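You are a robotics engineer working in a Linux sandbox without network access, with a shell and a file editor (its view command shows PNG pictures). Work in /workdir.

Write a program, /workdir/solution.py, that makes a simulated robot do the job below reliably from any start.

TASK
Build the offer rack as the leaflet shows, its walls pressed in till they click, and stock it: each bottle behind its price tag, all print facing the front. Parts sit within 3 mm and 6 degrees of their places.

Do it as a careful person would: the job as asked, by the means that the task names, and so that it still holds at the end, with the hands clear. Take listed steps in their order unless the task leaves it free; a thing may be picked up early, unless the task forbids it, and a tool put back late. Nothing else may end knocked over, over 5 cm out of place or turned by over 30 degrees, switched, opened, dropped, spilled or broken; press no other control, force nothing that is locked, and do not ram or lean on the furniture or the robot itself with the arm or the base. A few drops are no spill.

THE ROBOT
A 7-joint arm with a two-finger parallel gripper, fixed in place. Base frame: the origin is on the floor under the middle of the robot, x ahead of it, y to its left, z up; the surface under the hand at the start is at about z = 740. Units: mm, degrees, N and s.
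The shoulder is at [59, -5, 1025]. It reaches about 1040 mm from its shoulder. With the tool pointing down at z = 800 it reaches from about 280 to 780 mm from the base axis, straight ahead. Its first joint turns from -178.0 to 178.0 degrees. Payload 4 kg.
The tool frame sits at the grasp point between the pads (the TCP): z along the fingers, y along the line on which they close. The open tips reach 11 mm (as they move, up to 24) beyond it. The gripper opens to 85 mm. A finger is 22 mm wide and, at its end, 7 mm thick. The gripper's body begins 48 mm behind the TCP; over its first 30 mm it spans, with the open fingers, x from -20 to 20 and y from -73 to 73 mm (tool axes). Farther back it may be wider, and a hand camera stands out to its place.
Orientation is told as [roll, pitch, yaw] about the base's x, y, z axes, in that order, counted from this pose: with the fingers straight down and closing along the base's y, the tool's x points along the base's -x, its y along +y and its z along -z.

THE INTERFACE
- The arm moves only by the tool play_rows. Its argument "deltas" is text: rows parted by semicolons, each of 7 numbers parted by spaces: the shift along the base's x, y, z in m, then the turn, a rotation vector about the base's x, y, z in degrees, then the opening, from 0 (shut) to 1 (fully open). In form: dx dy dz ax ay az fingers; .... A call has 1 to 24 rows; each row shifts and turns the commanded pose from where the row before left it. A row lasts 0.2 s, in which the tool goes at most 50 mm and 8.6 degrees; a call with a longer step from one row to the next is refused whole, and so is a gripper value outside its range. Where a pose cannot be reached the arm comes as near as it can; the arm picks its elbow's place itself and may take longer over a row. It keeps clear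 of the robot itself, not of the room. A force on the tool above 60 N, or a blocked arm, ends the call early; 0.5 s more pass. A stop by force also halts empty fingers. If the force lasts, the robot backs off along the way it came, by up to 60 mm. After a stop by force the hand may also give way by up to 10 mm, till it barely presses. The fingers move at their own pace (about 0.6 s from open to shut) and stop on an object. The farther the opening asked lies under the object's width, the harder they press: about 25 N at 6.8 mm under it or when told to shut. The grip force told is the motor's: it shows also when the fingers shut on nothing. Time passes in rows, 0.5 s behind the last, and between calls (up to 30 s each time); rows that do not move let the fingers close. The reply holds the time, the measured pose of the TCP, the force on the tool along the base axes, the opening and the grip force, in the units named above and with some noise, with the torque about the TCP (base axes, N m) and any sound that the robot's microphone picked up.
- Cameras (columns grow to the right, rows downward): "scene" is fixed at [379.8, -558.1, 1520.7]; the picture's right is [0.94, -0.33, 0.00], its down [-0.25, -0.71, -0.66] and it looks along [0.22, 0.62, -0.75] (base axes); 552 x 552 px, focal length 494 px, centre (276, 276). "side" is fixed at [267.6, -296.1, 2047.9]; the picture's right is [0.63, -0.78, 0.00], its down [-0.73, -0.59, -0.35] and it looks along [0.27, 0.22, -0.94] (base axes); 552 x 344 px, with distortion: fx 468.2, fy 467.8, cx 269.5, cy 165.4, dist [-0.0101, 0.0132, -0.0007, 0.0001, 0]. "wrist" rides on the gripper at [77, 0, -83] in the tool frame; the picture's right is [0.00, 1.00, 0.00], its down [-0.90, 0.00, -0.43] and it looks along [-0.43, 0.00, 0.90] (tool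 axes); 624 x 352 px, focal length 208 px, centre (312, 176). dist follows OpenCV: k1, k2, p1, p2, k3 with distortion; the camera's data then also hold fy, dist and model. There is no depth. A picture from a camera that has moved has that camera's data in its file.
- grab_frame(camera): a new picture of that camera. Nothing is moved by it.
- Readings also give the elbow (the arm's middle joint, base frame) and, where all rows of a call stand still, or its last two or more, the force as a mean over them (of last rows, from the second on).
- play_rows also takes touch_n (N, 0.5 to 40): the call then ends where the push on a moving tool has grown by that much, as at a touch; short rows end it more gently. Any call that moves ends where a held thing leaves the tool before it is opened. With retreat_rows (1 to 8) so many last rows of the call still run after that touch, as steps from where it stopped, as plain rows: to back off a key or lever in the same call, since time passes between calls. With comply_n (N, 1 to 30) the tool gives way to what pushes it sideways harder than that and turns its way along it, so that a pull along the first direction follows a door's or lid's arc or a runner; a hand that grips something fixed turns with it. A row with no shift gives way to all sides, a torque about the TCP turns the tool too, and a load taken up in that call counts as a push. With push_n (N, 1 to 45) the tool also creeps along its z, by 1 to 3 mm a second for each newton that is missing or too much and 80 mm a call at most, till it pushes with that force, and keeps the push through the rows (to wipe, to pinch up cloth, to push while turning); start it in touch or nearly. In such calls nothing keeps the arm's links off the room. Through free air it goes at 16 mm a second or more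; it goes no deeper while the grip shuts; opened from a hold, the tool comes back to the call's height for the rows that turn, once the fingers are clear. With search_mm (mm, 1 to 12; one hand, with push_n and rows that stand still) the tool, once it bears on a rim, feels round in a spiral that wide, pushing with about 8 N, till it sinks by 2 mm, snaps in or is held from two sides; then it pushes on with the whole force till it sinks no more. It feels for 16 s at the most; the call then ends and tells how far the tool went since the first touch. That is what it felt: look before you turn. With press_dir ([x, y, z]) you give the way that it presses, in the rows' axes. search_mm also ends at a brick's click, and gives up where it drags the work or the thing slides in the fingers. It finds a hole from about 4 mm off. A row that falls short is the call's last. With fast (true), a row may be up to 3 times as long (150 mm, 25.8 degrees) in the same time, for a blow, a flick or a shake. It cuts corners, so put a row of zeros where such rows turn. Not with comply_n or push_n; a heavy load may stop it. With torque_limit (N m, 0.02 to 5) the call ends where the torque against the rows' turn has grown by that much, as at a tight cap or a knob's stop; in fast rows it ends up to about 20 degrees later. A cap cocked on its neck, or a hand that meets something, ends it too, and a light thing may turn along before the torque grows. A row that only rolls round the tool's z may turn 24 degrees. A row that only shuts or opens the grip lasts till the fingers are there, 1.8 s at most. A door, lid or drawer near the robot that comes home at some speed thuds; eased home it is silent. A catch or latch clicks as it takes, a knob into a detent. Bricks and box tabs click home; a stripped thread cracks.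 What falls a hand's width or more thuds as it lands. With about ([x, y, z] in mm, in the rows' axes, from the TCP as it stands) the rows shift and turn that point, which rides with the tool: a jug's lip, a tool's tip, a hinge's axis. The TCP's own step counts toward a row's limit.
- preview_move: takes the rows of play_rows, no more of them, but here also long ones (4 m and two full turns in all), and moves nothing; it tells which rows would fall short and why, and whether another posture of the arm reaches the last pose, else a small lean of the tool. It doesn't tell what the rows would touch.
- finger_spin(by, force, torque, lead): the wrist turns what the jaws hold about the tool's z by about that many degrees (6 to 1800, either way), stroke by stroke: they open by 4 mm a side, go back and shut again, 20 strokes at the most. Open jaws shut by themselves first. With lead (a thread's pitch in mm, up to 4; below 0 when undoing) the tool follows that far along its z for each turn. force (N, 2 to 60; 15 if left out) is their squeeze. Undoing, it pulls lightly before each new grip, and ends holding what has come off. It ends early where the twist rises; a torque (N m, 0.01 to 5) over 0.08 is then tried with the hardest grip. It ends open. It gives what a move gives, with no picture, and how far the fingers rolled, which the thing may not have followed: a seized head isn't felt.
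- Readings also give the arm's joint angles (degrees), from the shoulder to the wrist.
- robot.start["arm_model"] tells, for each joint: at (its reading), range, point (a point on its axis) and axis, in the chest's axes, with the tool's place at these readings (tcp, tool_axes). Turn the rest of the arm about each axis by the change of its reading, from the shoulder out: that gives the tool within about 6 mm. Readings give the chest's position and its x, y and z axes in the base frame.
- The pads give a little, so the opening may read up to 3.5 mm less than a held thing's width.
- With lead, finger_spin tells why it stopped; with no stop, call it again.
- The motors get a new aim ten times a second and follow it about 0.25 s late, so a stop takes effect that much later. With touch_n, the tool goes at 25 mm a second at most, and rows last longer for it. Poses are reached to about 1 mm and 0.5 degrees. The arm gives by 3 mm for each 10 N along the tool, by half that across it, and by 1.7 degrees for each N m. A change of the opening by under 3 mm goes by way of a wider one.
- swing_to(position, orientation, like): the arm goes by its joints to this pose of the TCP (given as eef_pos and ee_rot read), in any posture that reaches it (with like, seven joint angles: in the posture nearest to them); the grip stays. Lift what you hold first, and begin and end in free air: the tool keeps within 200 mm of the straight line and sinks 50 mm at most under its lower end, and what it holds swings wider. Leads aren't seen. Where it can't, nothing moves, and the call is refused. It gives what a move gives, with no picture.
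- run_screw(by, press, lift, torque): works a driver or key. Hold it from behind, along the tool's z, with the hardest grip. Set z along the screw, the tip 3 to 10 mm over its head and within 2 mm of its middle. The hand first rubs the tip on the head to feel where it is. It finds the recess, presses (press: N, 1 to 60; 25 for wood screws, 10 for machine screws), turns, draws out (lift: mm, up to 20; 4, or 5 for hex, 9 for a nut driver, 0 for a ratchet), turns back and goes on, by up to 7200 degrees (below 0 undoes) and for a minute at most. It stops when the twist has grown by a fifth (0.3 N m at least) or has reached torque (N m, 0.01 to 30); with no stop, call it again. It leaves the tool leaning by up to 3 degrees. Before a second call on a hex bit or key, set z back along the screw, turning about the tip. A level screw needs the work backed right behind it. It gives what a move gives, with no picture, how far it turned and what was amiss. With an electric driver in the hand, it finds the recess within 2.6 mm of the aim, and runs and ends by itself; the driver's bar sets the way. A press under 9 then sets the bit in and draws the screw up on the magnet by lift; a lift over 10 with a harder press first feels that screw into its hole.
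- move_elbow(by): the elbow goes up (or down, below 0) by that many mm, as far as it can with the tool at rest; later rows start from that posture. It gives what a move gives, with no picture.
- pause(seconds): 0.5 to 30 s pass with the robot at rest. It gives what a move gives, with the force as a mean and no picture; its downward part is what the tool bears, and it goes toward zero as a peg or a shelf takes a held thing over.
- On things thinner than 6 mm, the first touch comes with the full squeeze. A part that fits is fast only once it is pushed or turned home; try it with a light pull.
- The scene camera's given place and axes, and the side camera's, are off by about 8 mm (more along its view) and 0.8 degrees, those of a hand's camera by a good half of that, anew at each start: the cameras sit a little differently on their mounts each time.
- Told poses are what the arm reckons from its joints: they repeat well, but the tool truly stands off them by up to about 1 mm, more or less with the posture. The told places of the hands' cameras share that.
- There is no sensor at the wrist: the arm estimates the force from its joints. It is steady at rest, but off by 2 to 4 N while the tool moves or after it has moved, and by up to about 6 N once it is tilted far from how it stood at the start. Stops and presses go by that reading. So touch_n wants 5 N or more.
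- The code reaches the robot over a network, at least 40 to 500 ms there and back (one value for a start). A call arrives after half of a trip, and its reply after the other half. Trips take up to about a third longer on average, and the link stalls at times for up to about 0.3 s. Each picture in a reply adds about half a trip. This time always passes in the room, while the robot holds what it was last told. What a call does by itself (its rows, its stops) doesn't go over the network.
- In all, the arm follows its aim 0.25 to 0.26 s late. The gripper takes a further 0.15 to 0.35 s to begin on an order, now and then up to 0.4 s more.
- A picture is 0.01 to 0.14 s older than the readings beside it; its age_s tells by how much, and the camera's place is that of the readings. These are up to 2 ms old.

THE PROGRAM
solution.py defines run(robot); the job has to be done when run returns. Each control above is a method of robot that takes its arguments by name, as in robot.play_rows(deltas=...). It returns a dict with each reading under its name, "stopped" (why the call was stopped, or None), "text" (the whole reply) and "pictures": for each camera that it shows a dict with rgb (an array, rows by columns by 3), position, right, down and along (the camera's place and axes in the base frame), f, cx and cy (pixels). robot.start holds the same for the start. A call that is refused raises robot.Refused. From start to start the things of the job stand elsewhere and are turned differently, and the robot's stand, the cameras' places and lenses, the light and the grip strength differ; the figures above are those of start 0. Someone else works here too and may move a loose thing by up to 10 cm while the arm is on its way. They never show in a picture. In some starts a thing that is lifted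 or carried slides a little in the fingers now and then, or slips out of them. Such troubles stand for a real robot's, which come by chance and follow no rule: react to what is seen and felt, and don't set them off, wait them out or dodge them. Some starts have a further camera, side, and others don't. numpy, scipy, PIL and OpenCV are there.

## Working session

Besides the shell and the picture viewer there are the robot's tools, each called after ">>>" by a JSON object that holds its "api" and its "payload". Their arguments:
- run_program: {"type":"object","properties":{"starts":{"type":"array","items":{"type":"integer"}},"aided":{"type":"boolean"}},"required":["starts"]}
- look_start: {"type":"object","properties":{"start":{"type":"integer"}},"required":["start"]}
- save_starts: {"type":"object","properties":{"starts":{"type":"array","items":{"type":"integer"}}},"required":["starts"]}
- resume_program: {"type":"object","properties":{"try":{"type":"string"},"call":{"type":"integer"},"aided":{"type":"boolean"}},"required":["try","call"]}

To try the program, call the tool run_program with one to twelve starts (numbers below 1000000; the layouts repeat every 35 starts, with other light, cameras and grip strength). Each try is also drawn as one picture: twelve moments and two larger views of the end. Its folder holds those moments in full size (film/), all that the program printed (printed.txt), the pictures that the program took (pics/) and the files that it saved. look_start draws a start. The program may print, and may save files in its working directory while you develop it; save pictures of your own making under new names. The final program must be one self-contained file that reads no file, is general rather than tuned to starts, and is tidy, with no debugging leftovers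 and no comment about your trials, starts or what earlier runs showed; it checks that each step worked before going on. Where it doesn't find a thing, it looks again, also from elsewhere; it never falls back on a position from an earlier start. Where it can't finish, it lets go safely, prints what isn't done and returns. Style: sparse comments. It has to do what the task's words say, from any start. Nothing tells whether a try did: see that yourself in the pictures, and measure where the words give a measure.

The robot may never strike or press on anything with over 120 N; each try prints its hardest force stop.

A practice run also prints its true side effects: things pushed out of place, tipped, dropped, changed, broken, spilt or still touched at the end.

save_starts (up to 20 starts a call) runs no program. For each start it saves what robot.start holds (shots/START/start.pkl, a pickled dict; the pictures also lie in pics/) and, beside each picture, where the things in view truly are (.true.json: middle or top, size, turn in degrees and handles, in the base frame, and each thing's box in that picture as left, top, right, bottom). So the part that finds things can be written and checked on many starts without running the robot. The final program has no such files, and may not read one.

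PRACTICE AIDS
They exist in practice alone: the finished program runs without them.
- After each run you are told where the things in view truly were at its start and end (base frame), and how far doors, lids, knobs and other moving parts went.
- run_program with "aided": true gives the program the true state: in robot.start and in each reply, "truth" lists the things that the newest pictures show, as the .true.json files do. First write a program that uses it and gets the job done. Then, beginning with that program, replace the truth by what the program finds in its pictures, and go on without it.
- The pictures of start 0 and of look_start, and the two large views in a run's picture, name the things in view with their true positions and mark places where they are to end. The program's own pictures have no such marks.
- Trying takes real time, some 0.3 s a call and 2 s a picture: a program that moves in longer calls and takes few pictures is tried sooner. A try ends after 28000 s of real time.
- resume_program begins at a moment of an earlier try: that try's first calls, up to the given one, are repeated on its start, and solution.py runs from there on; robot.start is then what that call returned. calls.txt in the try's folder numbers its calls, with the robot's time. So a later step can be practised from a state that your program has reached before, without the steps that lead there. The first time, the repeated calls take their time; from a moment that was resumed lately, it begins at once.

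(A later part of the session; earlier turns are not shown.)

```bash
cd /workdir && cat src/d1_view.py src/d2_fit.py
```

```text
# ---------------------------------------------------------------- pictures

# Each paint's shades: share, then mean and spread of log red/green, blue/green and brightness against wood.
PALETTE = (
    (WOOD, 1.0, (0.00, 0.00, 0.00), (0.03, 0.035, 0.12)),
    (WOOD, 0.1, (0.01, -0.01, -0.35), (0.035, 0.045, 0.22)),
    (FLOOR, 1.0, (0.29, -0.37, -1.20), (0.07, 0.13, 0.28)),
    (WHITE, 0.7, (-0.19, 0.25, 0.42), (0.035, 0.045, 0.22)),
    (WHITE, 0.1, (-0.19, 0.24, -0.13), (0.04, 0.05, 0.31)),
    (WHITE, 0.2, (-0.13, 0.17, -0.03), (0.04, 0.04, 0.23)),
    (RED, 0.5, (0.33, 0.13, -0.36), (0.17, 0.07, 0.24)),
    (RED, 0.3, (0.33, -0.04, -0.92), (0.10, 0.11, 0.24)),
    (RED, 0.3, (0.85, 0.06, -0.85), (0.22, 0.13, 0.32)),
    (RED, 0.2, (0.06, 0.235, -1.00), (0.07, 0.035, 0.28)),
    (BLUE, 0.8, (-0.39, 0.33, -0.01), (0.05, 0.05, 0.28)),
    (BLUE, 0.2, (-0.30, 0.26, -0.18), (0.05, 0.05, 0.28)),
    (DARK, 0.8, (-0.19, 0.28, -0.74), (0.04, 0.05, 0.25)),
    (DARK, 0.3, (-0.10, 0.16, -0.90), (0.04, 0.06, 0.32)),
    (DARK, 0.2, (-0.16, 0.22, -1.60), (0.07, 0.08, 0.35)),
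    (PURPLE, 0.5, (0.12, 0.60, -0.79), (0.06, 0.16, 0.24)),
    (PURPLE, 0.3, (-0.02, 0.52, -0.24), (0.06, 0.14, 0.30)),
    (PURPLE, 0.3, (0.10, 0.91, -0.16), (0.06, 0.12, 0.16)),
    (PURPLE, 0.1, (-0.14, 0.54, -0.90), (0.05, 0.08, 0.25)),
    (YELLOW, 0.3, (-0.08, -0.47, -0.24), (0.05, 0.23, 0.24)),
    (YELLOW, 0.8, (0.00, -0.95, -0.70), (0.06, 0.33, 0.24)),
)
# Further shades for level faces that are seen from straight above, and how narrow their glare is.
GLARING = (((WOOD, 2.0, (-0.05, 0.08, 0.06), (0.04, 0.05, 0.15)), 1.0),
           ((DARK, 2.0, (-0.13, 0.17, -0.12), (0.04, 0.05, 0.17)), 0.3))


def log_colour(rgb):
    red, green, blue = np.log(cv2.GaussianBlur(rgb.astype(np.float32), (0, 0), 0.7) + 10).transpose(2, 0, 1)
    return np.dstack([red - green, blue - green, (red + green + blue) / 3])


def wood_colour(colour, usable, tint):
    """The colour that the table's wood has, or would have, at each pixel."""
    small = colour[::8, ::8]
    lit = usable * np.clip((small[..., 2] - 3.7) / 0.5, 0, 1)
    around = wood = usual = np.r_[tint, 4.8]
    for _ in range(4):
        weight = lit * np.exp(-(((small - around)[..., :2] / (0.04, 0.05)) ** 2).sum(2) / 2)
        wood = (np.tensordot(weight, small, 2) + 20 * usual) / (weight.sum() + 20)
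        near = cv2.GaussianBlur(np.dstack([small * weight[..., None], weight]), (0, 0), 4)
        around = (near[..., :3] + 0.03 * wood) / (near[..., 3:] + 0.03)
    return cv2.resize(around.astype(np.float32), colour.shape[1::-1])


def paint_odds(colour, glare):
    """How likely each pixel is to show each paint."""
    odds = np.zeros((OTHER + 1, *glare.shape), np.float32)
    odds[OTHER] = 0.3
    channels = np.ascontiguousarray(colour.transpose(2, 0, 1))
    for (paint, share, mean, spread), narrow in (*product(PALETTE, [0]), *GLARING):
        off = sum(((channel - m) / s) ** 2 for channel, m, s in zip(channels, mean, spread))
        density = np.exp(-np.minimum(off, 60) / 2) * np.float32(share / np.prod(spread))
        odds[paint] += density * glare ** narrow if narrow else density
    return odds / odds.sum(0)


class View:
    """One picture of the wrist camera."""

    def __init__(self, picture, tool, gap, tint, mount):
        self.rgb, self.tool, self.gap = np.asarray(picture["rgb"])[..., :3], tool, gap
        u, _, vt = np.linalg.svd(np.array([picture["right"], picture["down"], picture["along"]]).T)
        self.told = Pose(np.array(picture["position"], float), u @ vt)
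        self.focal, self.centre = picture["f"], np.array([picture["cx"], picture["cy"]]) - 0.5
        self.size = np.array(self.rgb.shape[1::-1])
        grid = np.mgrid[0.5:self.size[1]:2, 0.5:self.size[0]:2][::-1].transpose(1, 2, 0)
        self.rays = np.dstack([(grid - self.centre) / self.focal, np.ones(grid.shape[:2])])
        self.remount(mount)
        colour, rays = log_colour(self.rgb), unit(self.rays @ self.told.R.T)
        glare = np.exp(-(rays[..., :2] ** 2).sum(2) / 0.04)
        usable = (self.open[::2, ::2] * (rays[..., 2] < -0.2) * (1 - glare) ** 2)[::4, ::4]
        if tint is None:
            ground = (self.told.p + rays * (TABLE - self.told.p[2]) / np.minimum(rays[..., 2:], -0.1))[::4, ::4]
            middle = np.hypot(*(ground[..., :2] - (520, 120)).transpose(2, 0, 1)) < 230
            tint = np.median(colour[::8, ::8][middle & (usable > 0.5)], 0)[:2]
        self.tint = tint
        self.odds = paint_odds(colour - wood_colour(colour, usable, tint), cv2.resize(glare, self.size))
        self.channels = self.rgb.astype(np.float32)

    def remount(self, mount):
        """Take this as the camera's true pose against its told one (None: not yet known)."""
        self.camera = self.told @ (mount or HERE)
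        self.layers = {}
        slack = 1.0 if mount else 4.0
        hand = np.zeros(self.rgb.shape[:2], np.uint8)
        for (low, high), side in product(hand_boxes(self.gap)[:4], (1, -1)):
            corners = np.array(list(product(*zip(low - slack, high + slack)))) * (1, side, 1)
            pixels, _ = self.project(self.tool.apply(corners))
            cv2.fillConvexPoly(hand, cv2.convexHull(pixels.round().astype(np.int32)), 1)
        self.open = np.pad(hand[1:-1, 1:-1] == 0, 1)

    def project(self, points, camera=None):
        seen = (camera or self.camera).local(points)
        return seen[..., :2] / np.maximum(seen[..., 2:], 5) * self.focal + self.centre, seen[..., 2]

    def index(self, pixels, depth):
        """Row and column of each pixel, and whether it is in the picture and clear of the hand."""
        column, row = (np.clip(pixels[..., k] + 0.5, 0, self.size[k] - 1).astype(int) for k in (0, 1))
        return row, column, self.open[row, column] & (depth > 20)

    def sample(self, image, pixels):
        where = pixels.reshape(len(pixels), -1, 2).astype(np.float32)
        values = cv2.remap(image, where, None, cv2.INTER_LINEAR, borderMode=cv2.BORDER_REPLICATE)
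        return values.reshape(pixels.shape[:-1] + image.shape[2:])

    def layer(self, shape, pose):
        """The window that a thing covers, with its depth and paint there, at half size."""
        if (shape, pose) not in self.layers:
            pixels, ahead = self.project(pose.apply(shape.corners))
            low, high = (np.clip(corner / 2, 0, self.size // 2).astype(int) for corner in (pixels.min(0), pixels.max(0) + 2))
            window = slice(low[1], high[1] * (ahead.max() > 0)), slice(low[0], high[0])
            eye = pose.inverse() @ self.camera
            rays = self.rays[window].reshape(-1, 3) @ eye.R.T
            depth = np.min([solid.hit(eye.p, rays) for solid in shape.solids], 0)
            paint = shape.paint(eye.p + np.minimum(depth, 1e4)[:, None] * rays)
            size = self.rays[window].shape[:2]
            self.layers[shape, pose] = window, depth.reshape(size), paint.reshape(size)
        return self.layers[shape, pose]

    def render(self, things):
        """Depth, paint and index of the nearest thing at each pixel, at half size."""
        depth = np.full(self.rays.shape[:2], np.inf, np.float32)
        paint, owner = np.full((2, *depth.shape), -1, np.int8)
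        for k, thing in enumerate(things):
            window, own_depth, own_paint = self.layer(thing.shape, thing.pose)
            nearer = own_depth < depth[window]
            depth[window][nearer], paint[window][nearer], owner[window][nearer] = own_depth[nearer], own_paint[nearer], k
        return depth, paint, owner


# ---------------------------------------------------------------- fitting shapes to pictures

SHIFT_AND_TURN = np.array([1, 1, 1, 1.5, 1.5, 1.5])
RANDOM = np.random.default_rng(0)


class Backdrop:
    """A view together with what the known things already account for in it."""

    def __init__(self, view, known):
        self.view = view
        self.depth, self.paint, _ = view.render(known)

    @cached_property
    def sight(self):
        """How deep the view is clear at each pixel."""
        depth = cv2.resize(self.depth, self.view.size, interpolation=cv2.INTER_NEAREST)
        return (depth * np.where(self.view.open, 1, -1)).ravel() + 3

    @cached_property
    def known(self):
        """For each paint, the pixels at and around known things of that paint."""
        wide = [cv2.dilate(np.uint8(self.paint == paint), np.ones((3, 3))) for paint in range(OTHER + 1)]
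        return np.repeat(np.repeat(np.array(wide, bool), 2, 1), 2, 2)

    @cached_property
    def gain(self):
        """What each pixel says for a new thing of each paint."""
        return np.minimum(self.view.odds - 0.35 * self.telling, np.float32(1) - self.known * np.float32(0.95)).ravel()

    @cached_property
    def telling(self):
        """For each paint, how far each pixel can speak against it: shade between things and glare on grey do not."""
        odds, behind = self.view.odds, np.repeat(np.repeat(self.paint, 2, 0), 2, 1)
        telling = np.repeat(1 - odds[DARK:DARK + 1] * (behind > WOOD), len(odds), 0)
        telling[WHITE], telling[DARK] = 1 - odds[DARK], 1 - odds[WHITE] * (behind == WOOD)
        return telling

    def weigh(self, patches, p, R):
        """For each pose and patch: the area in sight, as large as it looks, and the pixel's number."""
        view, (points, areas, _) = self.view, patches
        lens = np.r_[np.c_[view.focal * np.eye(2), view.centre + 0.5], [UP]] @ view.camera.R.T
        to_picture = np.concatenate([lens @ R, ((p - view.camera.p) @ lens.T)[..., None]], 2).astype(np.float32)
        column, row, depth = to_picture.transpose(1, 0, 2) @ np.c_[points, np.ones(len(points))].T.astype(np.float32)
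        eye = np.einsum("pi,pij->pj", view.camera.p - p, R)
        distance = np.linalg.norm(eye - points.mean(0), axis=1)[:, None]
        eye = np.c_[eye, -np.ones(len(p))] / distance * (distance.mean() / distance) ** 2
        facing = eye.astype(np.float32) @ np.c_[areas, dot(areas, points)].T.astype(np.float32)
        depth = np.maximum(depth, 0.1)
        column, row = (np.clip(a / depth, 0, size - 1).astype(np.int32) for a, size in zip((column, row), view.size.tolist()))
        pixel = row * int(view.size[0]) + column
        return np.maximum(facing, 0) * (self.sight.take(pixel) > depth), pixel

    def score(self, patches, p, R):
        """The area that shows the right paint, less that which shows another."""
        area, pixel = self.weigh(patches, p, R)
        return np.einsum("ps,ps->p", area, self.gain.take(pixel + (patches[2] * len(self.sight)).astype(np.int32)))

    def tally(self, thing):
        """The thing's area in sight against another paint, and how much of that shows its own, and bare wood."""
        patches, view = thing.shape.patches, self.view
        area, pixel = (a[0] for a in self.weigh(patches, thing.pose.p[None], thing.pose.R[None]))
        row, column = np.divmod(pixel, view.size[0])
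        own = patches[2], row, column
        return np.array([self.telling[own], view.odds[own], view.odds[WOOD, row, column]]) @ (area * ~self.known[own])


def search(patches, backdrops, poses, freedom, spreads, middle, axes=np.eye(3)):
    """Improve on the best of the poses by ever smaller random steps about their point `middle`."""
    p, R = poses.p.reshape(-1, 3), poses.R.reshape(-1, 3, 3)
    for k, spread in enumerate((*spreads, 0)):
        share = 70 if len(p) > 400 else 200 if spread else len(patches[0])
        few = [part[:share] for part in patches]
        scores = sum(backdrop.score(few, p, R) for backdrop in backdrops) * len(patches[0]) / len(few[0])
        order = np.argsort(-scores)
        if not spread:
            return scores[order[0]], Pose(p[order[0]], R[order[0]])
        kept = order[:max(3, 16 >> k)]
        pick = np.resize(kept, 200 if freedom.all() else 110)
        steps = RANDOM.normal(size=(len(pick), 6)) * spread * freedom * SHIFT_AND_TURN @ np.kron(np.eye(2), axes.T)
        steps[:len(kept)] = 0
        turned = Rotation.from_rotvec(steps[:, 3:], degrees=True).as_matrix() @ R[pick]
        p, R = p[pick] + steps[:, :3] + (R[pick] - turned) @ middle, turned


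class Outline:
    """The edges of a thing that a view can show, with their pixels and outward normals."""

    def __init__(self, backdrop, thing):
        view, shape, pose = backdrop.view, thing.shape, thing.pose
        points, along, a, b = shape.edges
        eye = pose.inverse() @ view.camera
        to_eye = unit(eye.p - points)
        face_a, face_b = dot(a, to_eye), dot(b, to_eye)
        rim = face_a * face_b < 0
        crease = (np.minimum(face_a, face_b) > 0.12) & (abs(dot(a, b) - 0.85) > 0.149) & shape.creases_show
        pixels, depth = view.project(pose.apply(points))
        tangent = view.project(pose.apply(points + along))[0] - pixels
        normal = unit(tangent)[:, ::-1] * (1, -1)
        outward = view.project(pose.apply(points + unit(a + b)))[0] - pixels
        normal *= np.where(dot(normal, outward) < 0, -1, 1)[:, None]
        keep = (rim | crease) & (abs(dot(along, to_eye)) < 0.96)
        for offset in (-3, 3):
            row, column, clear = view.index(pixels + offset * normal, depth)
            keep &= clear & (backdrop.depth[row // 2, column // 2] > depth - 5)
        paint = shape.paint(points - 0.3 * np.where((face_a > face_b)[:, None], b, a))
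        keep &= ~rim | (backdrop.paint[row // 2, column // 2] != paint)
        k = np.flatnonzero(keep)
        rays = np.c_[(pixels[k] + 1.5 * normal[k] * rim[k, None] - view.centre) / view.focal, np.ones(len(k))] @ eye.R.T
        own = np.min([solid.hit(eye.p, rays) for solid in shape.solids], 0)
        k = k[np.where(rim[k], np.isinf(own), own > depth[k] - 2)]
        self.view, self.points, self.rim, self.paint = view, pose.apply(points[k]), rim[k], paint[k]
        self.pixels, self.depth, self.normal = pixels[k], depth[k], normal[k]
        self.backdrop, self.behind = backdrop, backdrop.paint[row[k] // 2, column[k] // 2]
        self.length = np.minimum(np.linalg.norm(tangent[k], axis=1) * shape.edge_step / 3, 1)

    def leak(self):
        """Just outside the outline: how far each pixel is from what should lie behind the thing."""
        row, column, _ = self.view.index(self.pixels + 3 * self.normal, self.depth)
        odds, k = self.view.odds[:, row, column], np.arange(len(row))
        expected = self.backdrop.known[:, row, column]
        expected[WOOD] = True
        expected[DARK] |= (self.behind > WOOD) & (self.paint != DARK)
        return np.where(self.behind < 0, odds[self.paint, k], 1 - (odds * expected).sum(0))[self.rim]

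    def own_paint(self, offsets):
        where = self.pixels[:, None] + offsets[:, None] * self.normal[:, None]
        row, column, _ = self.view.index(where, self.depth[:, None])
        return self.view.odds[self.paint[:, None], row, column]

    def match(self, reach):
        """How far outward each edge lies in the picture, and how sure that is."""
        offsets = np.arange(-reach - 2, reach + 2.1, 0.5)
        line = self.pixels[:, None] + offsets[:, None] * self.normal[:, None]
        aside = self.normal[:, None, ::-1] * (1, -1)
        profile = sum(self.view.sample(self.view.channels, line + k * aside) for k in (-1, 0, 1)) / 3
        slope = np.linalg.norm(gaussian_filter1d(profile, 1.3, axis=1, order=1), axis=2)
        strength = slope / (slope + 0.05 * profile.mean((1, 2))[:, None] + 1)
        drop = np.clip(self.own_paint(offsets - 1.5) - self.own_paint(offsets + 2), 0, 1)
        strength *= np.where(self.rim[:, None], 0.15 + 0.85 * drop, 0.8 * (reach < 3.5))
        peak = (slope > np.roll(slope, 1, 1)) & (slope >= np.roll(slope, -1, 1)) & (abs(offsets) <= reach)
        strength *= peak
        k = np.arange(len(slope))
        best = np.argmax(strength * np.exp(-(offsets / reach) ** 2 * 0.7), 1).clip(1, len(offsets) - 2)
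        before, at, after = (slope[k, best + i] for i in (-1, 0, 1))
        fine = np.clip(0.25 * (before - after) / (before - 2 * at + after - 1e-6), -0.3, 0.3)
        return offsets[best] + fine, strength[k, best] ** 2 * self.length

    def leverage(self, pivot):
        """Pixels outward for each mm of shift and each degree of turn about the pivot."""
        view = self.view
        inward = -dot(self.normal, self.pixels - view.centre)
        shift = np.c_[self.normal * view.focal, inward] / self.depth[:, None] @ view.camera.R.T
        return np.c_[shift, np.radians(np.cross(self.points - pivot, shift))]


def solve(jacobian, offsets, weights, spread, scale, so_far=0):
    """A robust least-squares step; the whole way from the start is weighed by its spread."""
    jacobian, drawn = jacobian * spread, so_far / np.where(spread > 0, spread, 1)
    step = np.zeros(len(spread))
    for width in (2 * scale, scale, scale):
        trust = weights / (1 + ((offsets - jacobian @ step) / width) ** 2) / max(scale, 0.7) ** 2
        normal = jacobian.T @ (jacobian * trust[:, None]) + np.eye(len(spread))
        step = np.linalg.solve(normal, jacobian.T @ (trust * offsets) - drawn)
    return step * spread


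def about(pivot, step):
    """The motion of a step that turns about the pivot."""
    return Pose(pivot, np.eye(3)).stepped(step) @ Pose(-pivot, np.eye(3))


def refine(views, group, others, spread, reaches=(4, 2.5, 2), axes=np.eye(3), pivot=None):
    """Move the things of a group as one till their edges meet those in the views."""
    pivot = group[0].middle if pivot is None else pivot
    frame, so_far = np.kron(np.eye(2), axes), np.zeros(6)
    for reach in reaches:
        outlines = [Outline(Backdrop(view, [other for other in (*others, *group) if other is not thing]), thing)
                    for view, thing in product(views, group)]
        outlines = [outline for outline in outlines if len(outline.points)]
        if not outlines:
            break
        offsets, weights = np.hstack([outline.match(reach) for outline in outlines])
        jacobian = np.vstack([outline.leverage(pivot) for outline in outlines]) @ frame
        step = solve(jacobian, offsets, weights, spread, reach / 4, so_far)
        so_far += step
        for thing in group:
            thing.pose = about(pivot, frame @ step) @ thing.pose
    return so_far


def quality(backdrops, thing):
    """Near 1 where the thing's paint fills its outline and ends there, in more than one view."""
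    area, right, _ = sum(backdrop.tally(thing) for backdrop in backdrops)
    leak = np.concatenate([Outline(backdrop, thing).leak() for backdrop in backdrops])
    return right / (area + 0.03 * thing.shape.area) - 0.8 * (leak.sum() + 2) / (len(leak) + 4)


def closeness(backdrops, thing):
    """How closely the thing's outline runs along edges in the views: about a half if it is right."""
    outlines = [Outline(backdrop, thing) for backdrop in backdrops]
    met = 0
    for outline in outlines:
        if len(outline.points):
            offsets, weights = outline.match(2)
            met += np.sqrt(weights * outline.length) @ np.exp(-(offsets / 1.3) ** 2)
    return met / (sum(outline.length.sum() for outline in outlines) + 2)


def pocket_contrast(backdrops, plinth):
    """How closely the plinth's darker patches agree with its pockets."""
    top = sheet((-71, -81, PLINTH_TOP), (142, 0, 0), (0, 162, 0), 2.5)
    pocket = np.any([(abs(top[:, :2] - (x, y)) < (w / 2, d / 2)).all(1) for x, y, w, d in PLINTH.pockets], 0)
    total = 0
    for backdrop in backdrops:
        view = backdrop.view
        pixels, depth = view.project(plinth.pose.apply(top))
        row, column, clear = view.index(pixels, depth)
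        clear &= view.odds[[WHITE, DARK]][:, row, column].sum(0) > 0.5
        if min(clear[pocket].mean(), clear[~pocket].mean()) > 0.3:
            total -= clear.mean() * np.corrcoef(view.channels[row, column, 1][clear], pocket[clear])[0, 1]
    return total


def read_label(backdrops, bottle, favour):
    """By what angle the bottle's label is turned from its pose, and how well it fits then. Small turns get the favour."""
    angles, heights = np.arange(-179, 180, 2.0), np.arange(17.5, 54, 1.5)[:, None]
    outward = rot(2, angles - 90)[:, :, 0]
    points = bottle.pose.apply(Bottle.radius * outward + heights[..., None] * UP)
    model = sum(light * np.clip((b - a) / 4 + 0.5 - abs(angles - (a + b) / 2) / 2, 0, 1) * (low <= heights) * (heights <= high)
                for a, b, low, high, light in bottle.shape.blocks)
    model = gaussian_filter1d(model, 1.2, axis=1, mode="wrap")
    turned = np.array([np.roll(model, k, 1).ravel() for k in range(-90, 90)])
    agree, model_spread, seen_spread = np.zeros(180), np.full(180, 0.5), 0.05
    for backdrop in backdrops:
        view = backdrop.view
        pixels, depth = view.project(points)
        row, column, clear = view.index(pixels, depth)
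        nearest = cv2.erode(backdrop.depth, np.ones((3, 3)))[row // 2, column // 2]
        facing = dot(outward @ bottle.pose.R.T, unit(view.camera.p - points))
        weight = (clear * (nearest > depth - 3) * np.maximum(facing - 0.15, 0) * np.minimum(200 / depth, 1.3) ** 2).ravel()
        if weight.sum() > 10:
            red, green, blue = view.sample(view.channels, pixels).reshape(-1, 3).T + 5
            pale = np.minimum(green / np.maximum(red, blue), 1)
            pale -= pale @ weight / weight.sum()
            agree += turned @ (weight * pale)
            model_spread += turned ** 2 @ weight - (turned @ weight) ** 2 / weight.sum()
            seen_spread += pale ** 2 @ weight
    fit = agree / np.sqrt(model_spread * seen_spread)
    k = (fit + favour * (abs(np.arange(-180, 180, 2)) < 22)).argmax()
    before, at, after = fit.take([k - 1, k, k + 1], mode="wrap")
    return 2 * (k - 90) + np.clip((before - after) / (before - 2 * at + after - 1e-9), -1, 1), at
```

```bash
cd /workdir && cat src/d3_world.py; cat dev/vc.py; cat dev/resume.py
```

```text
# ---------------------------------------------------------------- what stands where

CELL = 6.0
GROUND = np.dstack([*np.mgrid[200:1250:CELL, -650:900:CELL], np.full((175, 259), TABLE)])
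STOCK = Counter({HEADER: 1, LUTEIN: 2, IRON: 2, FENCE: 1, DIVIDER: 3, LUTEIN_TAG: 1, IRON_TAG: 1})
SURE, LIKELY, PRESENT = 0.55, 0.38, 0.3


def cells_under(points):
    return tuple(np.clip((points[..., k] - GROUND[0, 0, k]) / CELL + 0.5, 0, GROUND.shape[k] - 1).astype(int) for k in (0, 1))


def table_top(views):
    """The table, and which cells of the ground it covers."""
    wood = np.zeros(GROUND.shape[:2])
    for view in views:
        row, column, clear = view.index(*view.project(GROUND))
        wood += clear * view.odds[WOOD, row, column]
    wood = cv2.morphologyEx(np.uint8(wood > 0.8), cv2.MORPH_OPEN, np.ones((3, 3)))
    _, pieces, stats, _ = cv2.connectedComponentsWithStats(wood)
    outline = cv2.convexHull(cv2.findNonZero(np.uint8(pieces == 1 + stats[1:, cv2.CC_STAT_AREA].argmax())))
    outline = cv2.approxPolyDP(outline, 1, True)
    table = Thing(Table(GROUND[outline[:, 0, 1], outline[:, 0, 0]]), HERE)
    return table, cv2.fillConvexPoly(np.zeros_like(wood), outline, 1) > 0


def sightings(shape, backdrops, table, limit):
    """Points over the table where several views show the shape's colour and nothing known has it."""
    heights = np.array([5, 17, 30, 45, 62, 82, 104, 150.0])
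    points = GROUND[table] + heights[:, None, None] * UP
    votes, seen = np.zeros((2, *points.shape[:2]))
    for backdrop in backdrops:
        view = backdrop.view
        known = backdrop.known[shape.colour]
        colour = view.odds[shape.colour] * ~known
        pixels, depth = view.project(points)
        row, column, clear = view.index(pixels, depth)
        clear &= (backdrop.depth[row // 2, column // 2] > depth - 3) & ~known[row, column]
        votes += clear * cv2.dilate(colour, np.ones((5, 5)))[row, column]
        seen += clear
    votes /= seen + 1.5
    best, level = np.zeros((2, *table.shape))
    best[table], level[table] = votes.max(0), heights[votes.argmax(0)]
    own, wide = (cv2.GaussianBlur(best, (0, 0), shape.radius / CELL * share) for share in (0.25, 1.0))
    best = (best > 0.42) * (1 + best + own - wide)
    while best.any() and limit:
        cell = np.unravel_index(best.argmax(), best.shape)
        yield GROUND[cell] + level[cell] * UP
        best[np.linalg.norm(GROUND - GROUND[cell], axis=2) < 0.55 * shape.radius + 12] = 0
        limit -= 1


def scatter(shape, point, rest, number):
    """Random poses that put a patch of the shape's colour at the point, or over it if it is to rest so."""
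    points, _, paints = shape.patches
    if rest:
        R = rot(2, RANDOM.uniform(0, 360, number)) @ rest.R
    else:
        R = Rotation.from_quat(RANDOM.normal(size=(number, 4))).as_matrix()
    p = point - np.einsum("nij,nj->ni", R, RANDOM.choice(points[paints == shape.colour], number))
    if rest:
        p[:, 2] = rest.p[2]
    return Pose(p, R)


def clutter(backdrops, things, table):
    """The height to which each cell is taken by something unknown. The blur round known things does not count."""
    halos, maps = [(cKDTree(thing.skin), 11 if thing.shape is LEAFLET else 22) for thing in things], []
    for backdrop in backdrops:
        odds = backdrop.view.odds[:, ::2, ::2]
        free = odds[WOOD] + odds[FLOOR] + (backdrop.paint > WOOD) * np.take_along_axis(odds, backdrop.paint[None], 0)[0]
        rim = cv2.morphologyEx(np.uint8(backdrop.paint + 1), cv2.MORPH_GRADIENT, np.ones((3, 3))) > 0
        maps.append((cv2.erode(free, np.ones((2, 2))), rim))
    height = np.zeros(table.shape)
    for z in range(4, 290, 12):
        cells = cv2.dilate(np.uint8(height >= z - 24), np.ones((3, 3))).astype(bool) & table if z > 24 else table
        points = GROUND[cells] + z * UP
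        taken, seen = np.zeros((2, len(points)))
        for backdrop, (free, rim) in zip(backdrops, maps):
            pixels, depth = backdrop.view.project(points)
            row, column, clear = backdrop.view.index(pixels, depth)
            at = row // 2, column // 2
            clear &= (backdrop.depth[at] > depth + 2) & ~rim[at]
            taken += clear * (1 - free[at])
            seen += clear
        taken = taken > 0.62 * seen + 0.6
        for skin, width in halos:
            taken[taken] = skin.query(points[taken], distance_upper_bound=width)[0] > width
        height[cells] = np.where(taken, z + 8, height[cells])
    return height


class World:
    def __init__(self):
        self.things, self.fumbles, self.blanks = [], [], []
        self.plinth = self.tint = self.mount = self.table = self.top = None
        self.clutter = np.zeros((1, 3))
        self.room = np.zeros(GROUND.shape[:2])

    @property
    def seated(self):
        return [thing for thing in self.things if thing.place]

    @property
    def loose(self):
        return [thing for thing in self.things if not thing.place and thing.shape not in (PLINTH, LEAFLET)]

    @property
    def pedestals(self):
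        return [thing for thing in self.loose
                if isinstance(thing.shape, Bottle) and thing.upright and thing.pose.p[2] < TABLE + 5]

    def part_at(self, place):
        return next((thing for thing in self.seated if np.linalg.norm(thing.place.p - place.p) < 8), None)

    def place_near(self, thing, distance, angle):
        """The open place that this thing stands at, to within so many mm and degrees, or None."""
        for shape, place in STEPS:
            if shape is thing.shape and self.part_at(place) in (None, thing):
                for way in ways(shape, place):
                    if thing.pose.near(self.plinth.pose @ way, distance, angle):
                        return way
        return None

    def over_rack(self, point, margin=0):
        return box_distance_each(self.plinth.pose.local(point[None]))[0] <= margin

    def others(self, *skip):
        return [thing for thing in self.things if thing not in skip]

    def scene(self, *skip):
        return [self.table, *self.others(*skip)]

    def backdrops(self, views, *skip):
        return [Backdrop(view, self.scene(*skip)) for view in views]

    def obstacles(self, *skip):
        return np.vstack([self.clutter] + [thing.skin for thing in self.others(*skip)])

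    def bare_table(self, margin):
        """Points of the table that lie this far from its edge and from anything unknown."""
        return GROUND[::2, ::2][self.room[::2, ::2] > margin][:, :2]

    def is_decoy(self, thing):
        """The fingers have twice closed here on something unlike a standing part."""
        return thing.pose.R[2, 2] > 0.8 and sum(np.linalg.norm(point - thing.middle) < 30 for point in self.blanks) > 1

    def in_working_space(self, point):
        """It lies over the table, or between the table and the robot."""
        corners = np.vstack([self.table.shape.outline, SHOULDER[:2]])
        return cv2.pointPolygonTest(cv2.convexHull(corners.astype(np.float32)), point[:2].tolist(), False) > 0

    def move_rack(self, pose):
        motion = pose @ self.plinth.pose.inverse()
        for thing in self.seated:
            thing.pose = motion @ thing.pose
        self.plinth.pose = pose

    def view(self, picture, tool, gap):
        view = View(picture, tool, gap, self.tint, self.mount)
        self.tint = view.tint
        return view

    # ------------------------------------------------------------ finding

    def supports(self, point):
        """The levels on which something seen at this point may rest."""
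        levels = [TABLE]
        for thing in self.things:
            if thing is self.plinth and self.over_rack(point, 15):
                levels += [TABLE + PLINTH_TOP, TABLE + SEAT]
            elif isinstance(thing.shape, Bottle) and thing.upright and np.hypot(*(thing.pose.p - point)[:2]) < 70:
                levels += [thing.pose.p[2] + Bottle.height]
        return levels

    def around_plinth(self, radius):
        return np.linalg.norm(GROUND - self.plinth.pose.p, axis=2) < radius

    def find(self, shape, views, guesses=(), levels=None, area=True):
        """The likeliest further thing of this shape in the views, or None. One that has stayed put is favoured."""
        backdrops = self.backdrops(views)
        sure, thing = self.best_fit(shape, backdrops, [guess.pose for guess in guesses if not guess.askew], LEVEL)
        sure += 0.15 * (sure > LIKELY) + 0.15 * (sure > 0.15 and not levels and self.over_rack(thing.middle))
        if sure < 0.75:
            points = list(sightings(shape, backdrops, self.top & area, 20))
            starts = [scatter(shape, point, rest.raised(level), 1500 if shape.radius > 100 else 500)
                      for point in points for rest, level in product(shape.rests(), levels or self.supports(point))]
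            sure, thing = max((sure, thing), self.best_fit(shape, backdrops, starts, LEVEL), key=FIRST)
        if sure < SURE and not levels:
            starts = [scatter(shape, point, None, 3000) for point in points]
            starts += [guess.pose for guess in (*guesses, thing) if guess]
            sure_askew, askew = self.best_fit(shape, backdrops, starts, FREE)
            if sure_askew > sure + 0.08:
                sure, thing = sure_askew, askew
        return thing if sure > LIKELY else None

    def best_fit(self, shape, backdrops, starts, freedom):
        middle, views = shape.height / 2 * UP, [backdrop.view for backdrop in backdrops]
        freedom = freedom * np.repeat([max(shape.radius / 60, 0.6), 1], 3)
        rough = [search(shape.patches, backdrops, start, freedom, (7, 4), middle) for start in starts]
        rough = [Thing(shape, pose, askew=freedom.all()) for score, pose in rough if score > 0]
        rough.sort(key=lambda thing: -quality(backdrops, thing))
        fits, tried = [(0, None)], []
        for thing in rough:
            if len(tried) < 10 and not any(thing.pose.near(other, 8, 20) for other in tried):
                tried.append(thing.pose)
                spreads = (6, 4, 3, 2, 1.2) if freedom.all() else (3, 1.5)
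                thing.pose = search(shape.patches, backdrops, thing.pose, freedom, spreads, middle)[1]
                refine(views, [thing], self.scene(), 4 * freedom)
                fits.append((quality(backdrops, thing) - 0.3 * (self.is_decoy(thing) or not self.could_be(thing)), thing))
        return max(fits, key=FIRST)

    def could_be(self, thing, *skip):
        """It rests on something and reaches into nothing."""
        skin = thing.skin
        gaps = {other: other.shape.distance(other.pose.local(skin)).min() for other in self.others(*skip)}
        if gaps.get(self.plinth, 1) < 0:
            gaps[self.plinth] = min(gaps[self.plinth] + FOOT, 0)
        gaps[self.table] = thing.pose.apply(thing.shape.corners)[:, 2].min() - TABLE
        rests = self.plinth not in gaps or any(gap < 7 for other, gap in gaps.items() if other.shape not in (LEAFLET, HEADER))
        return rests and min(gaps.values()) > -6 and self.table.shape.inland(thing.middle) > 6

    def find_plinth(self, views, seated):
        """The plinth's pose, or None. While it is bare, only its pockets tell it from a sheet, and its front."""
        shape, found = Rack(seated) if seated else PLINTH, []
        if self.plinth:
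            before = Thing(shape, self.plinth.pose)
            seen, _, wood = self.tally(views, before)
            moved = wood > 0.03 * seen and self.find(shape, views, [before], [TABLE], self.around_plinth(200))
            found += [moved] if moved else [before] * bool(wood < 0.2 * seen)
        else:
            for _ in range(2):
                self.things += filter(None, [self.find(shape, views, levels=[TABLE])])
            found, self.things = self.things, []
        if seated or not found:
            return found[0].pose if found else None
        turned = [Thing(PLINTH, thing.pose @ flat(0, 0, turn, 0)) for thing in found for turn in (0, 90, 180, 270)]
        for way in turned:
            refine(views, [way], self.scene(), 4 * LEVEL)
        backdrops, before = self.backdrops(views), self.plinth.pose if self.plinth else HERE
        return max(turned, key=lambda way: pocket_contrast(backdrops, way) + 0.5 * way.pose.near(before, 200, 45)).pose

    def find_parts(self, views, before):
        """Find the loose parts, given those known before; returns the shapes of which one is missing."""
        missing = list((STOCK - Counter(thing.shape for thing in self.seated)).elements())
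        self.things += [replace(thing, place=None) for thing in before]
        self.things = self.others(*(thing for thing in self.loose if not self.has_stayed(views, thing)))
        stayed = self.loose
        # What bears or hides a part may be known only the second time round.
        for shape in missing + list(STOCK):
            if shape in missing:
                old = next((thing for thing in stayed if thing.shape is shape and thing in self.things), None)
                self.things = self.others(old)
                guesses = [old] if old else [thing for thing in before if thing.shape is shape]
                if thing := self.find(shape, views, guesses, area=self.around_plinth(580)) or old and replace(old):
                    self.things.append(thing)
                    missing.remove(shape)
        return missing

    def find_all(self, views):
        """Find everything anew; returns the shapes of which one is missing."""
        before, seated, self.things = self.things, self.seated, []
        self.table, self.top = table_top(views)
        pose = self.find_plinth(views, seated)
        if pose is None:
            self.things = before
            return [PLINTH]
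        self.plinth = self.plinth or Thing(PLINTH, pose)
        self.things += [self.plinth, *seated]
        self.move_rack(pose)
        for _ in range(2):
            leaflets = [thing for thing in before if thing.shape is LEAFLET]
            self.things += filter(None, [self.find(LEAFLET, views, leaflets, [TABLE])])
        if self.mount is None:
            self.calibrate(views)
        self.track_rack(views)
        self.things = self.others(*(thing for thing in seated if self.absent(views, thing)))
        rack = [self.plinth, *self.seated]
        missing = self.find_parts(views, [thing for thing in before if thing.shape in STOCK and thing not in rack])
        self.track_rack(views)
        for thing in self.others(*rack):
            refine(views, [thing], self.scene(thing), 3 * thing.freedom)
            self.turn_by_label(views, thing)
        height = clutter(self.backdrops(views), self.things, self.top)
        self.clutter = np.vstack([GROUND[0, :1], *(GROUND[height > z] + (z + 4) * UP for z in range(4, 290, 12))])
        well_seen = sum(view.index(*view.project(GROUND))[2] for view in views) > 1
        self.room = CELL * cv2.distanceTransform(np.uint8(self.top & well_seen & (height == 0)), cv2.DIST_L2, 5)
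        return missing

    def calibrate(self, views):
        """Solve for the camera's seat on its mount together with the plinth's pose."""
        mount, plinth = np.zeros(6), self.plinth
        if self.mount:
            mount = HERE.step_to(self.mount)
        for reach in (9, 7, 5, 4, 3, 2, 2):
            rows = []
            for view in views:
                outline = Outline(Backdrop(view, self.scene(plinth)), plinth)
                if len(outline.points):
                    by_camera = -outline.leverage(view.camera.p) @ np.kron(np.eye(2), view.camera.R)
                    rows.append(np.c_[by_camera, outline.leverage(plinth.middle), np.transpose(outline.match(reach))])
            rows = np.vstack(rows)
            spread = np.r_[3, 3, 6, 0.5, 0.5, 0.5, 10 * LEVEL]
            step = solve(rows[:, :12], rows[:, 12], rows[:, 13], spread, reach / 4, np.r_[mount, np.zeros(6)])
            mount += step[:6]
            self.mount = HERE.stepped(mount)
            self.move_rack(about(plinth.middle, step[6:]) @ plinth.pose)
            for view in views:
                view.remount(self.mount)

    # ------------------------------------------------------------ keeping track

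    def track_rack(self, views):
        """Follow the rack through a small shift; False if it is not there."""
        plinth, before = self.plinth, self.plinth.pose
        rack = [plinth] + [thing for thing in self.seated if thing.shape.clicks]
        refine(views, rack, self.scene(*rack), 3 * LEVEL, (6, 3.5, 2, 2))
        for thing in self.seated:
            if thing not in rack:
                thing.pose = plinth.pose @ before.inverse() @ thing.pose
        whole = Thing(Rack(rack[1:]), plinth.pose)
        seen, right, wood = sum(backdrop.tally(whole) for backdrop in self.backdrops(views, *rack))
        return right - 2 * wood >= 0.53 * seen - 0.025 * whole.shape.area

    def refit(self, backdrops, thing, trial):
        """The trial thing moved to its best fit close by, and the merit of that."""
        shape, spreads = trial.shape, (3, 3, 2, 2, 1.5, 1) if trial.askew else (3, 2, 2, 1.2)
        _, trial.pose = search(shape.patches, backdrops, trial.pose, trial.freedom, spreads, shape.height / 2 * UP)
        for _ in range(1 + 2 * trial.askew):
            refine([backdrop.view for backdrop in backdrops], [trial], self.scene(thing), 3 * trial.freedom)
        if isinstance(shape, Bottle):
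            trial.pose = trial.pose @ flat(0, 0, (trial.pose.inverse() @ thing.pose).yaw, 0)
        return quality(backdrops, trial) + closeness(backdrops, trial), trial

    def settle(self, backdrops, thing, merit, fit):
        """Try whether a thing that fits poorly leans on something, or lies the other way round."""
        flips = (0, 180) if isinstance(fit.shape, Plate) and not fit.upright else (0,)
        tilts = (0, -20, 20, -40, 40) if isinstance(fit.shape, Plate) else (0,)
        trials = [fit.tumbled(rot(1, flip) @ rot(0, tilt)) for flip, tilt in product(flips, tilts)]
        fits = [self.refit(backdrops, thing, trial) for trial in trials]
        best = max(fits, key=FIRST)[1]
        fits += [self.refit(backdrops, thing, level) for level in best.levelled() if level.pose.near(best.pose, 30, 30)]
        fits = [(gain - 0.1 * other.askew, other) for gain, other in fits
                if not other.pose.near(fit.pose, 4, 5) and self.could_be(other, thing)]
        return max([(merit + 0.05, fit), *fits], key=FIRST)[1]

    def track(self, views, thing):
        """Follow a loose thing through a small shift; False if it is not there."""
        shape, backdrops = thing.shape, self.backdrops(views, thing)
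        trials = [replace(thing)]
        if isinstance(shape, Plate) and not thing.place:
            if self.place_near(thing, 5, 10):
                trials.append(replace(thing, pose=thing.pose.raised(FOOT)))
            if shape.panel:
                trials.append(replace(thing, pose=thing.pose @ HALF_TURN))
        if thing.askew:
            trials += [level for level in thing.levelled() if self.could_be(level, thing)]
        fits = (self.refit(backdrops, thing, trial) for trial in trials)
        merit, fit = max(((merit - 0.1 * fit.askew, fit) for merit, fit in fits), key=FIRST)
        if merit < (0.9 if fit.upright else 1.15) and not thing.place:
            fit = self.settle(backdrops, thing, merit, fit)
        if fit.askew and (level := next(fit.levelled())).pose.near(fit.pose, 2.5, 4):
            fit = level
        seen, _, wood = backdrops[-1].tally(fit) / shape.area
        there = quality(backdrops, fit) > (PRESENT if self.over_rack(thing.middle) else LIKELY) and wood < 0.3 * seen + 0.08
        if there:
            thing.pose, thing.askew = fit.pose, fit.askew
        return there

    def turn_by_label(self, views, thing):
        """Take a standing bottle's turn from its label; False if too little of that is seen to be sure."""
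        if not (isinstance(thing.shape, Bottle) and thing.upright) or thing.place:
            return True
        turn, fit = read_label(self.backdrops(views, thing), thing, 0.2 * self.over_rack(thing.middle))
        if fit > (SURE if abs(turn) < 12 else LIKELY):
            thing.pose = thing.pose @ flat(0, 0, turn, 0)
        return fit > SURE

    def tally(self, views, thing):
        """The shares of the thing's surface that are in sight, that show its paint and that show wood."""
        return sum(backdrop.tally(thing) for backdrop in self.backdrops(views, thing)) / thing.shape.area

    def has_stayed(self, views, thing):
        """The thing is found again where it was, or shows there from under something else."""
        seen, right, wood = self.tally(views, thing)
        return not self.is_decoy(thing) and (self.track(views, thing) or right > 0.25 * seen > wood)

    def absent(self, views, thing):
        """A bottle of the rack does not show where it should."""
        seen, right, _ = self.tally(views, thing)
        return isinstance(thing.shape, Bottle) and right < 0.3 * (seen - 0.05)

    def vanished(self, views, *skip):
        """The things in whose place the views show bare table."""
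        tallies = {thing: self.tally(views, thing) for thing in self.others(*skip)}
        return [thing for thing, (seen, _, wood) in tallies.items()
                if wood > 0.6 * seen + 0.08 and not self.track(views, thing)]
"""Loads the present sources and the snapshots of a dev run."""
import sys,os,time,functools; sys.path.insert(0,'/workdir')
from lib_dev import *
for n in('a_geometry','b_shapes','c_kin','d1_view','d2_fit','d3_world','e_plan','f_arm','g_job'):
    f=f'/workdir/src/{n}.py';exec(compile(open(f).read(),f,'exec'))
np.set_printoptions(suppress=True,linewidth=170,precision=2)
KIND={'rack plinth':PLINTH,'red header board':HEADER,'blue front fence':FENCE,'grey divider':DIVIDER,'brown price tag':IRON_TAG,'purple price tag':LUTEIN_TAG,'small iron bottle':IRON,'small lutein bottle':LUTEIN,'leaflet':LEAFLET}
NAMED={s.name:s for s in KIND.values()}
def tpose(t):
    p=flat(*t['centre'][:2],t['yaw']+(90 if 'div' in t['name'] else 0),t['centre'][2]-t['size'][2]/2)
    return p@flat(0,-96.5,0,0) if t['name']=='leaflet' else p
@functools.lru_cache(2)
def load(run): return [pickle.load(open(f'/workdir/runs/{run}/{n}.pkl','rb')) for n in('rec2','snap')]
def scene(run,s):
    REC=load(run)[0];P=lambda p:p and Pose(*p);w=World()
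    w.things=[Thing(NAMED[n],P(p),P(pl),a) for n,p,pl,a in s['things']]
    w.plinth=next((t for t in w.things if t.shape is PLINTH),None)
    if s['table'] is not None: w.table=Thing(Table(s['table']),HERE)
    w.top,w.mount,w.tint,w.clutter,w.room=s['top'],P(s['mount']),s['tint'],s['clutter'],s['room']
    views=[]
    for k,tool,gap in s['views']:
        r=REC[k][1];pic=r['pictures']['wrist'];v=w.view(dict(pic,rgb=cv2.imdecode(pic['rgb'],1)),P(tool),gap);v.truth=r.get('truth',[]);views.append(v)
    pick=lambda k:None if k is None else w.things[k]
    return w,views,pick(s['thing']),pick(s['held'])
def at(run,call): return scene(run,next(s for s in load(run)[1] if s['call']>=call))
def true_of(views,th):
    c=[t for v in views[::-1] for t in v.truth if KIND.get(t['name']) is th.shape]
    return min(c,key=lambda t:np.linalg.norm(t['centre']-th.middle),default=None)
def err(views,th):
    t=true_of(views,th)
    if t is None: return 'unseen'
    tilt=np.degrees(np.arccos(np.clip(th.pose.R[2,2],-1,1)))
    return f"{th.shape.name[:9]} e{(th.middle-t['centre']).round(1).tolist()} yaw {wrap(th.pose.yaw-tpose(t).yaw,th.shape.period):.1f} tilt {tilt:.0f}/{t['tilt']}{' askew' if th.askew else ''}"
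COL=np.array([(200,160,110),(70,35,10),(255,255,255),(230,20,20),(80,200,255),(70,70,80),(150,50,230),(255,230,0),(0,200,0),(0,0,0)],'u1')
def overlay(V,things,extra=None):
    d,p,o=V.render(things);im=(255*(V.rgb/255)**.7).astype('u1');o2=np.kron(o,np.ones((2,2),'i1'))
    im[cv2.morphologyEx((o2+1).astype('u1'),cv2.MORPH_GRADIENT,np.ones((2,2)))>0]=(0,255,0)
    if extra is not None:
        u,z=V.project(extra);r,c,ok=V.index(u,z);im[r[ok],c[ok]]=(255,0,255)
    return im
def paints(V): return COL[V.odds.argmax(0)]
def show(ims,cols=2,scale=1.0):
    if os.path.exists('/tmp/a.png'): os.remove('/tmp/a.png')
    montage(ims,'/tmp/a.png',cols,scale)


_init=Job.__init__
def _preset(s,robot):
    _init(s,robot);w=s.world
    w.plinth=Thing(PLINTH,flat(*RESUME[0]))
    w.things=[w.plinth]+[Thing(STEPS[k][0],w.plinth.pose@STEPS[k][1],STEPS[k][1]) for k in RESUME[1]]
    global STEPS_ALL
    s.open_steps=lambda:[(sh,pl) for sh,pl in STEPS[:RESUME[2]] if not w.part_at(pl)]
    s.check=lambda place:None
Job.__init__=_preset
```

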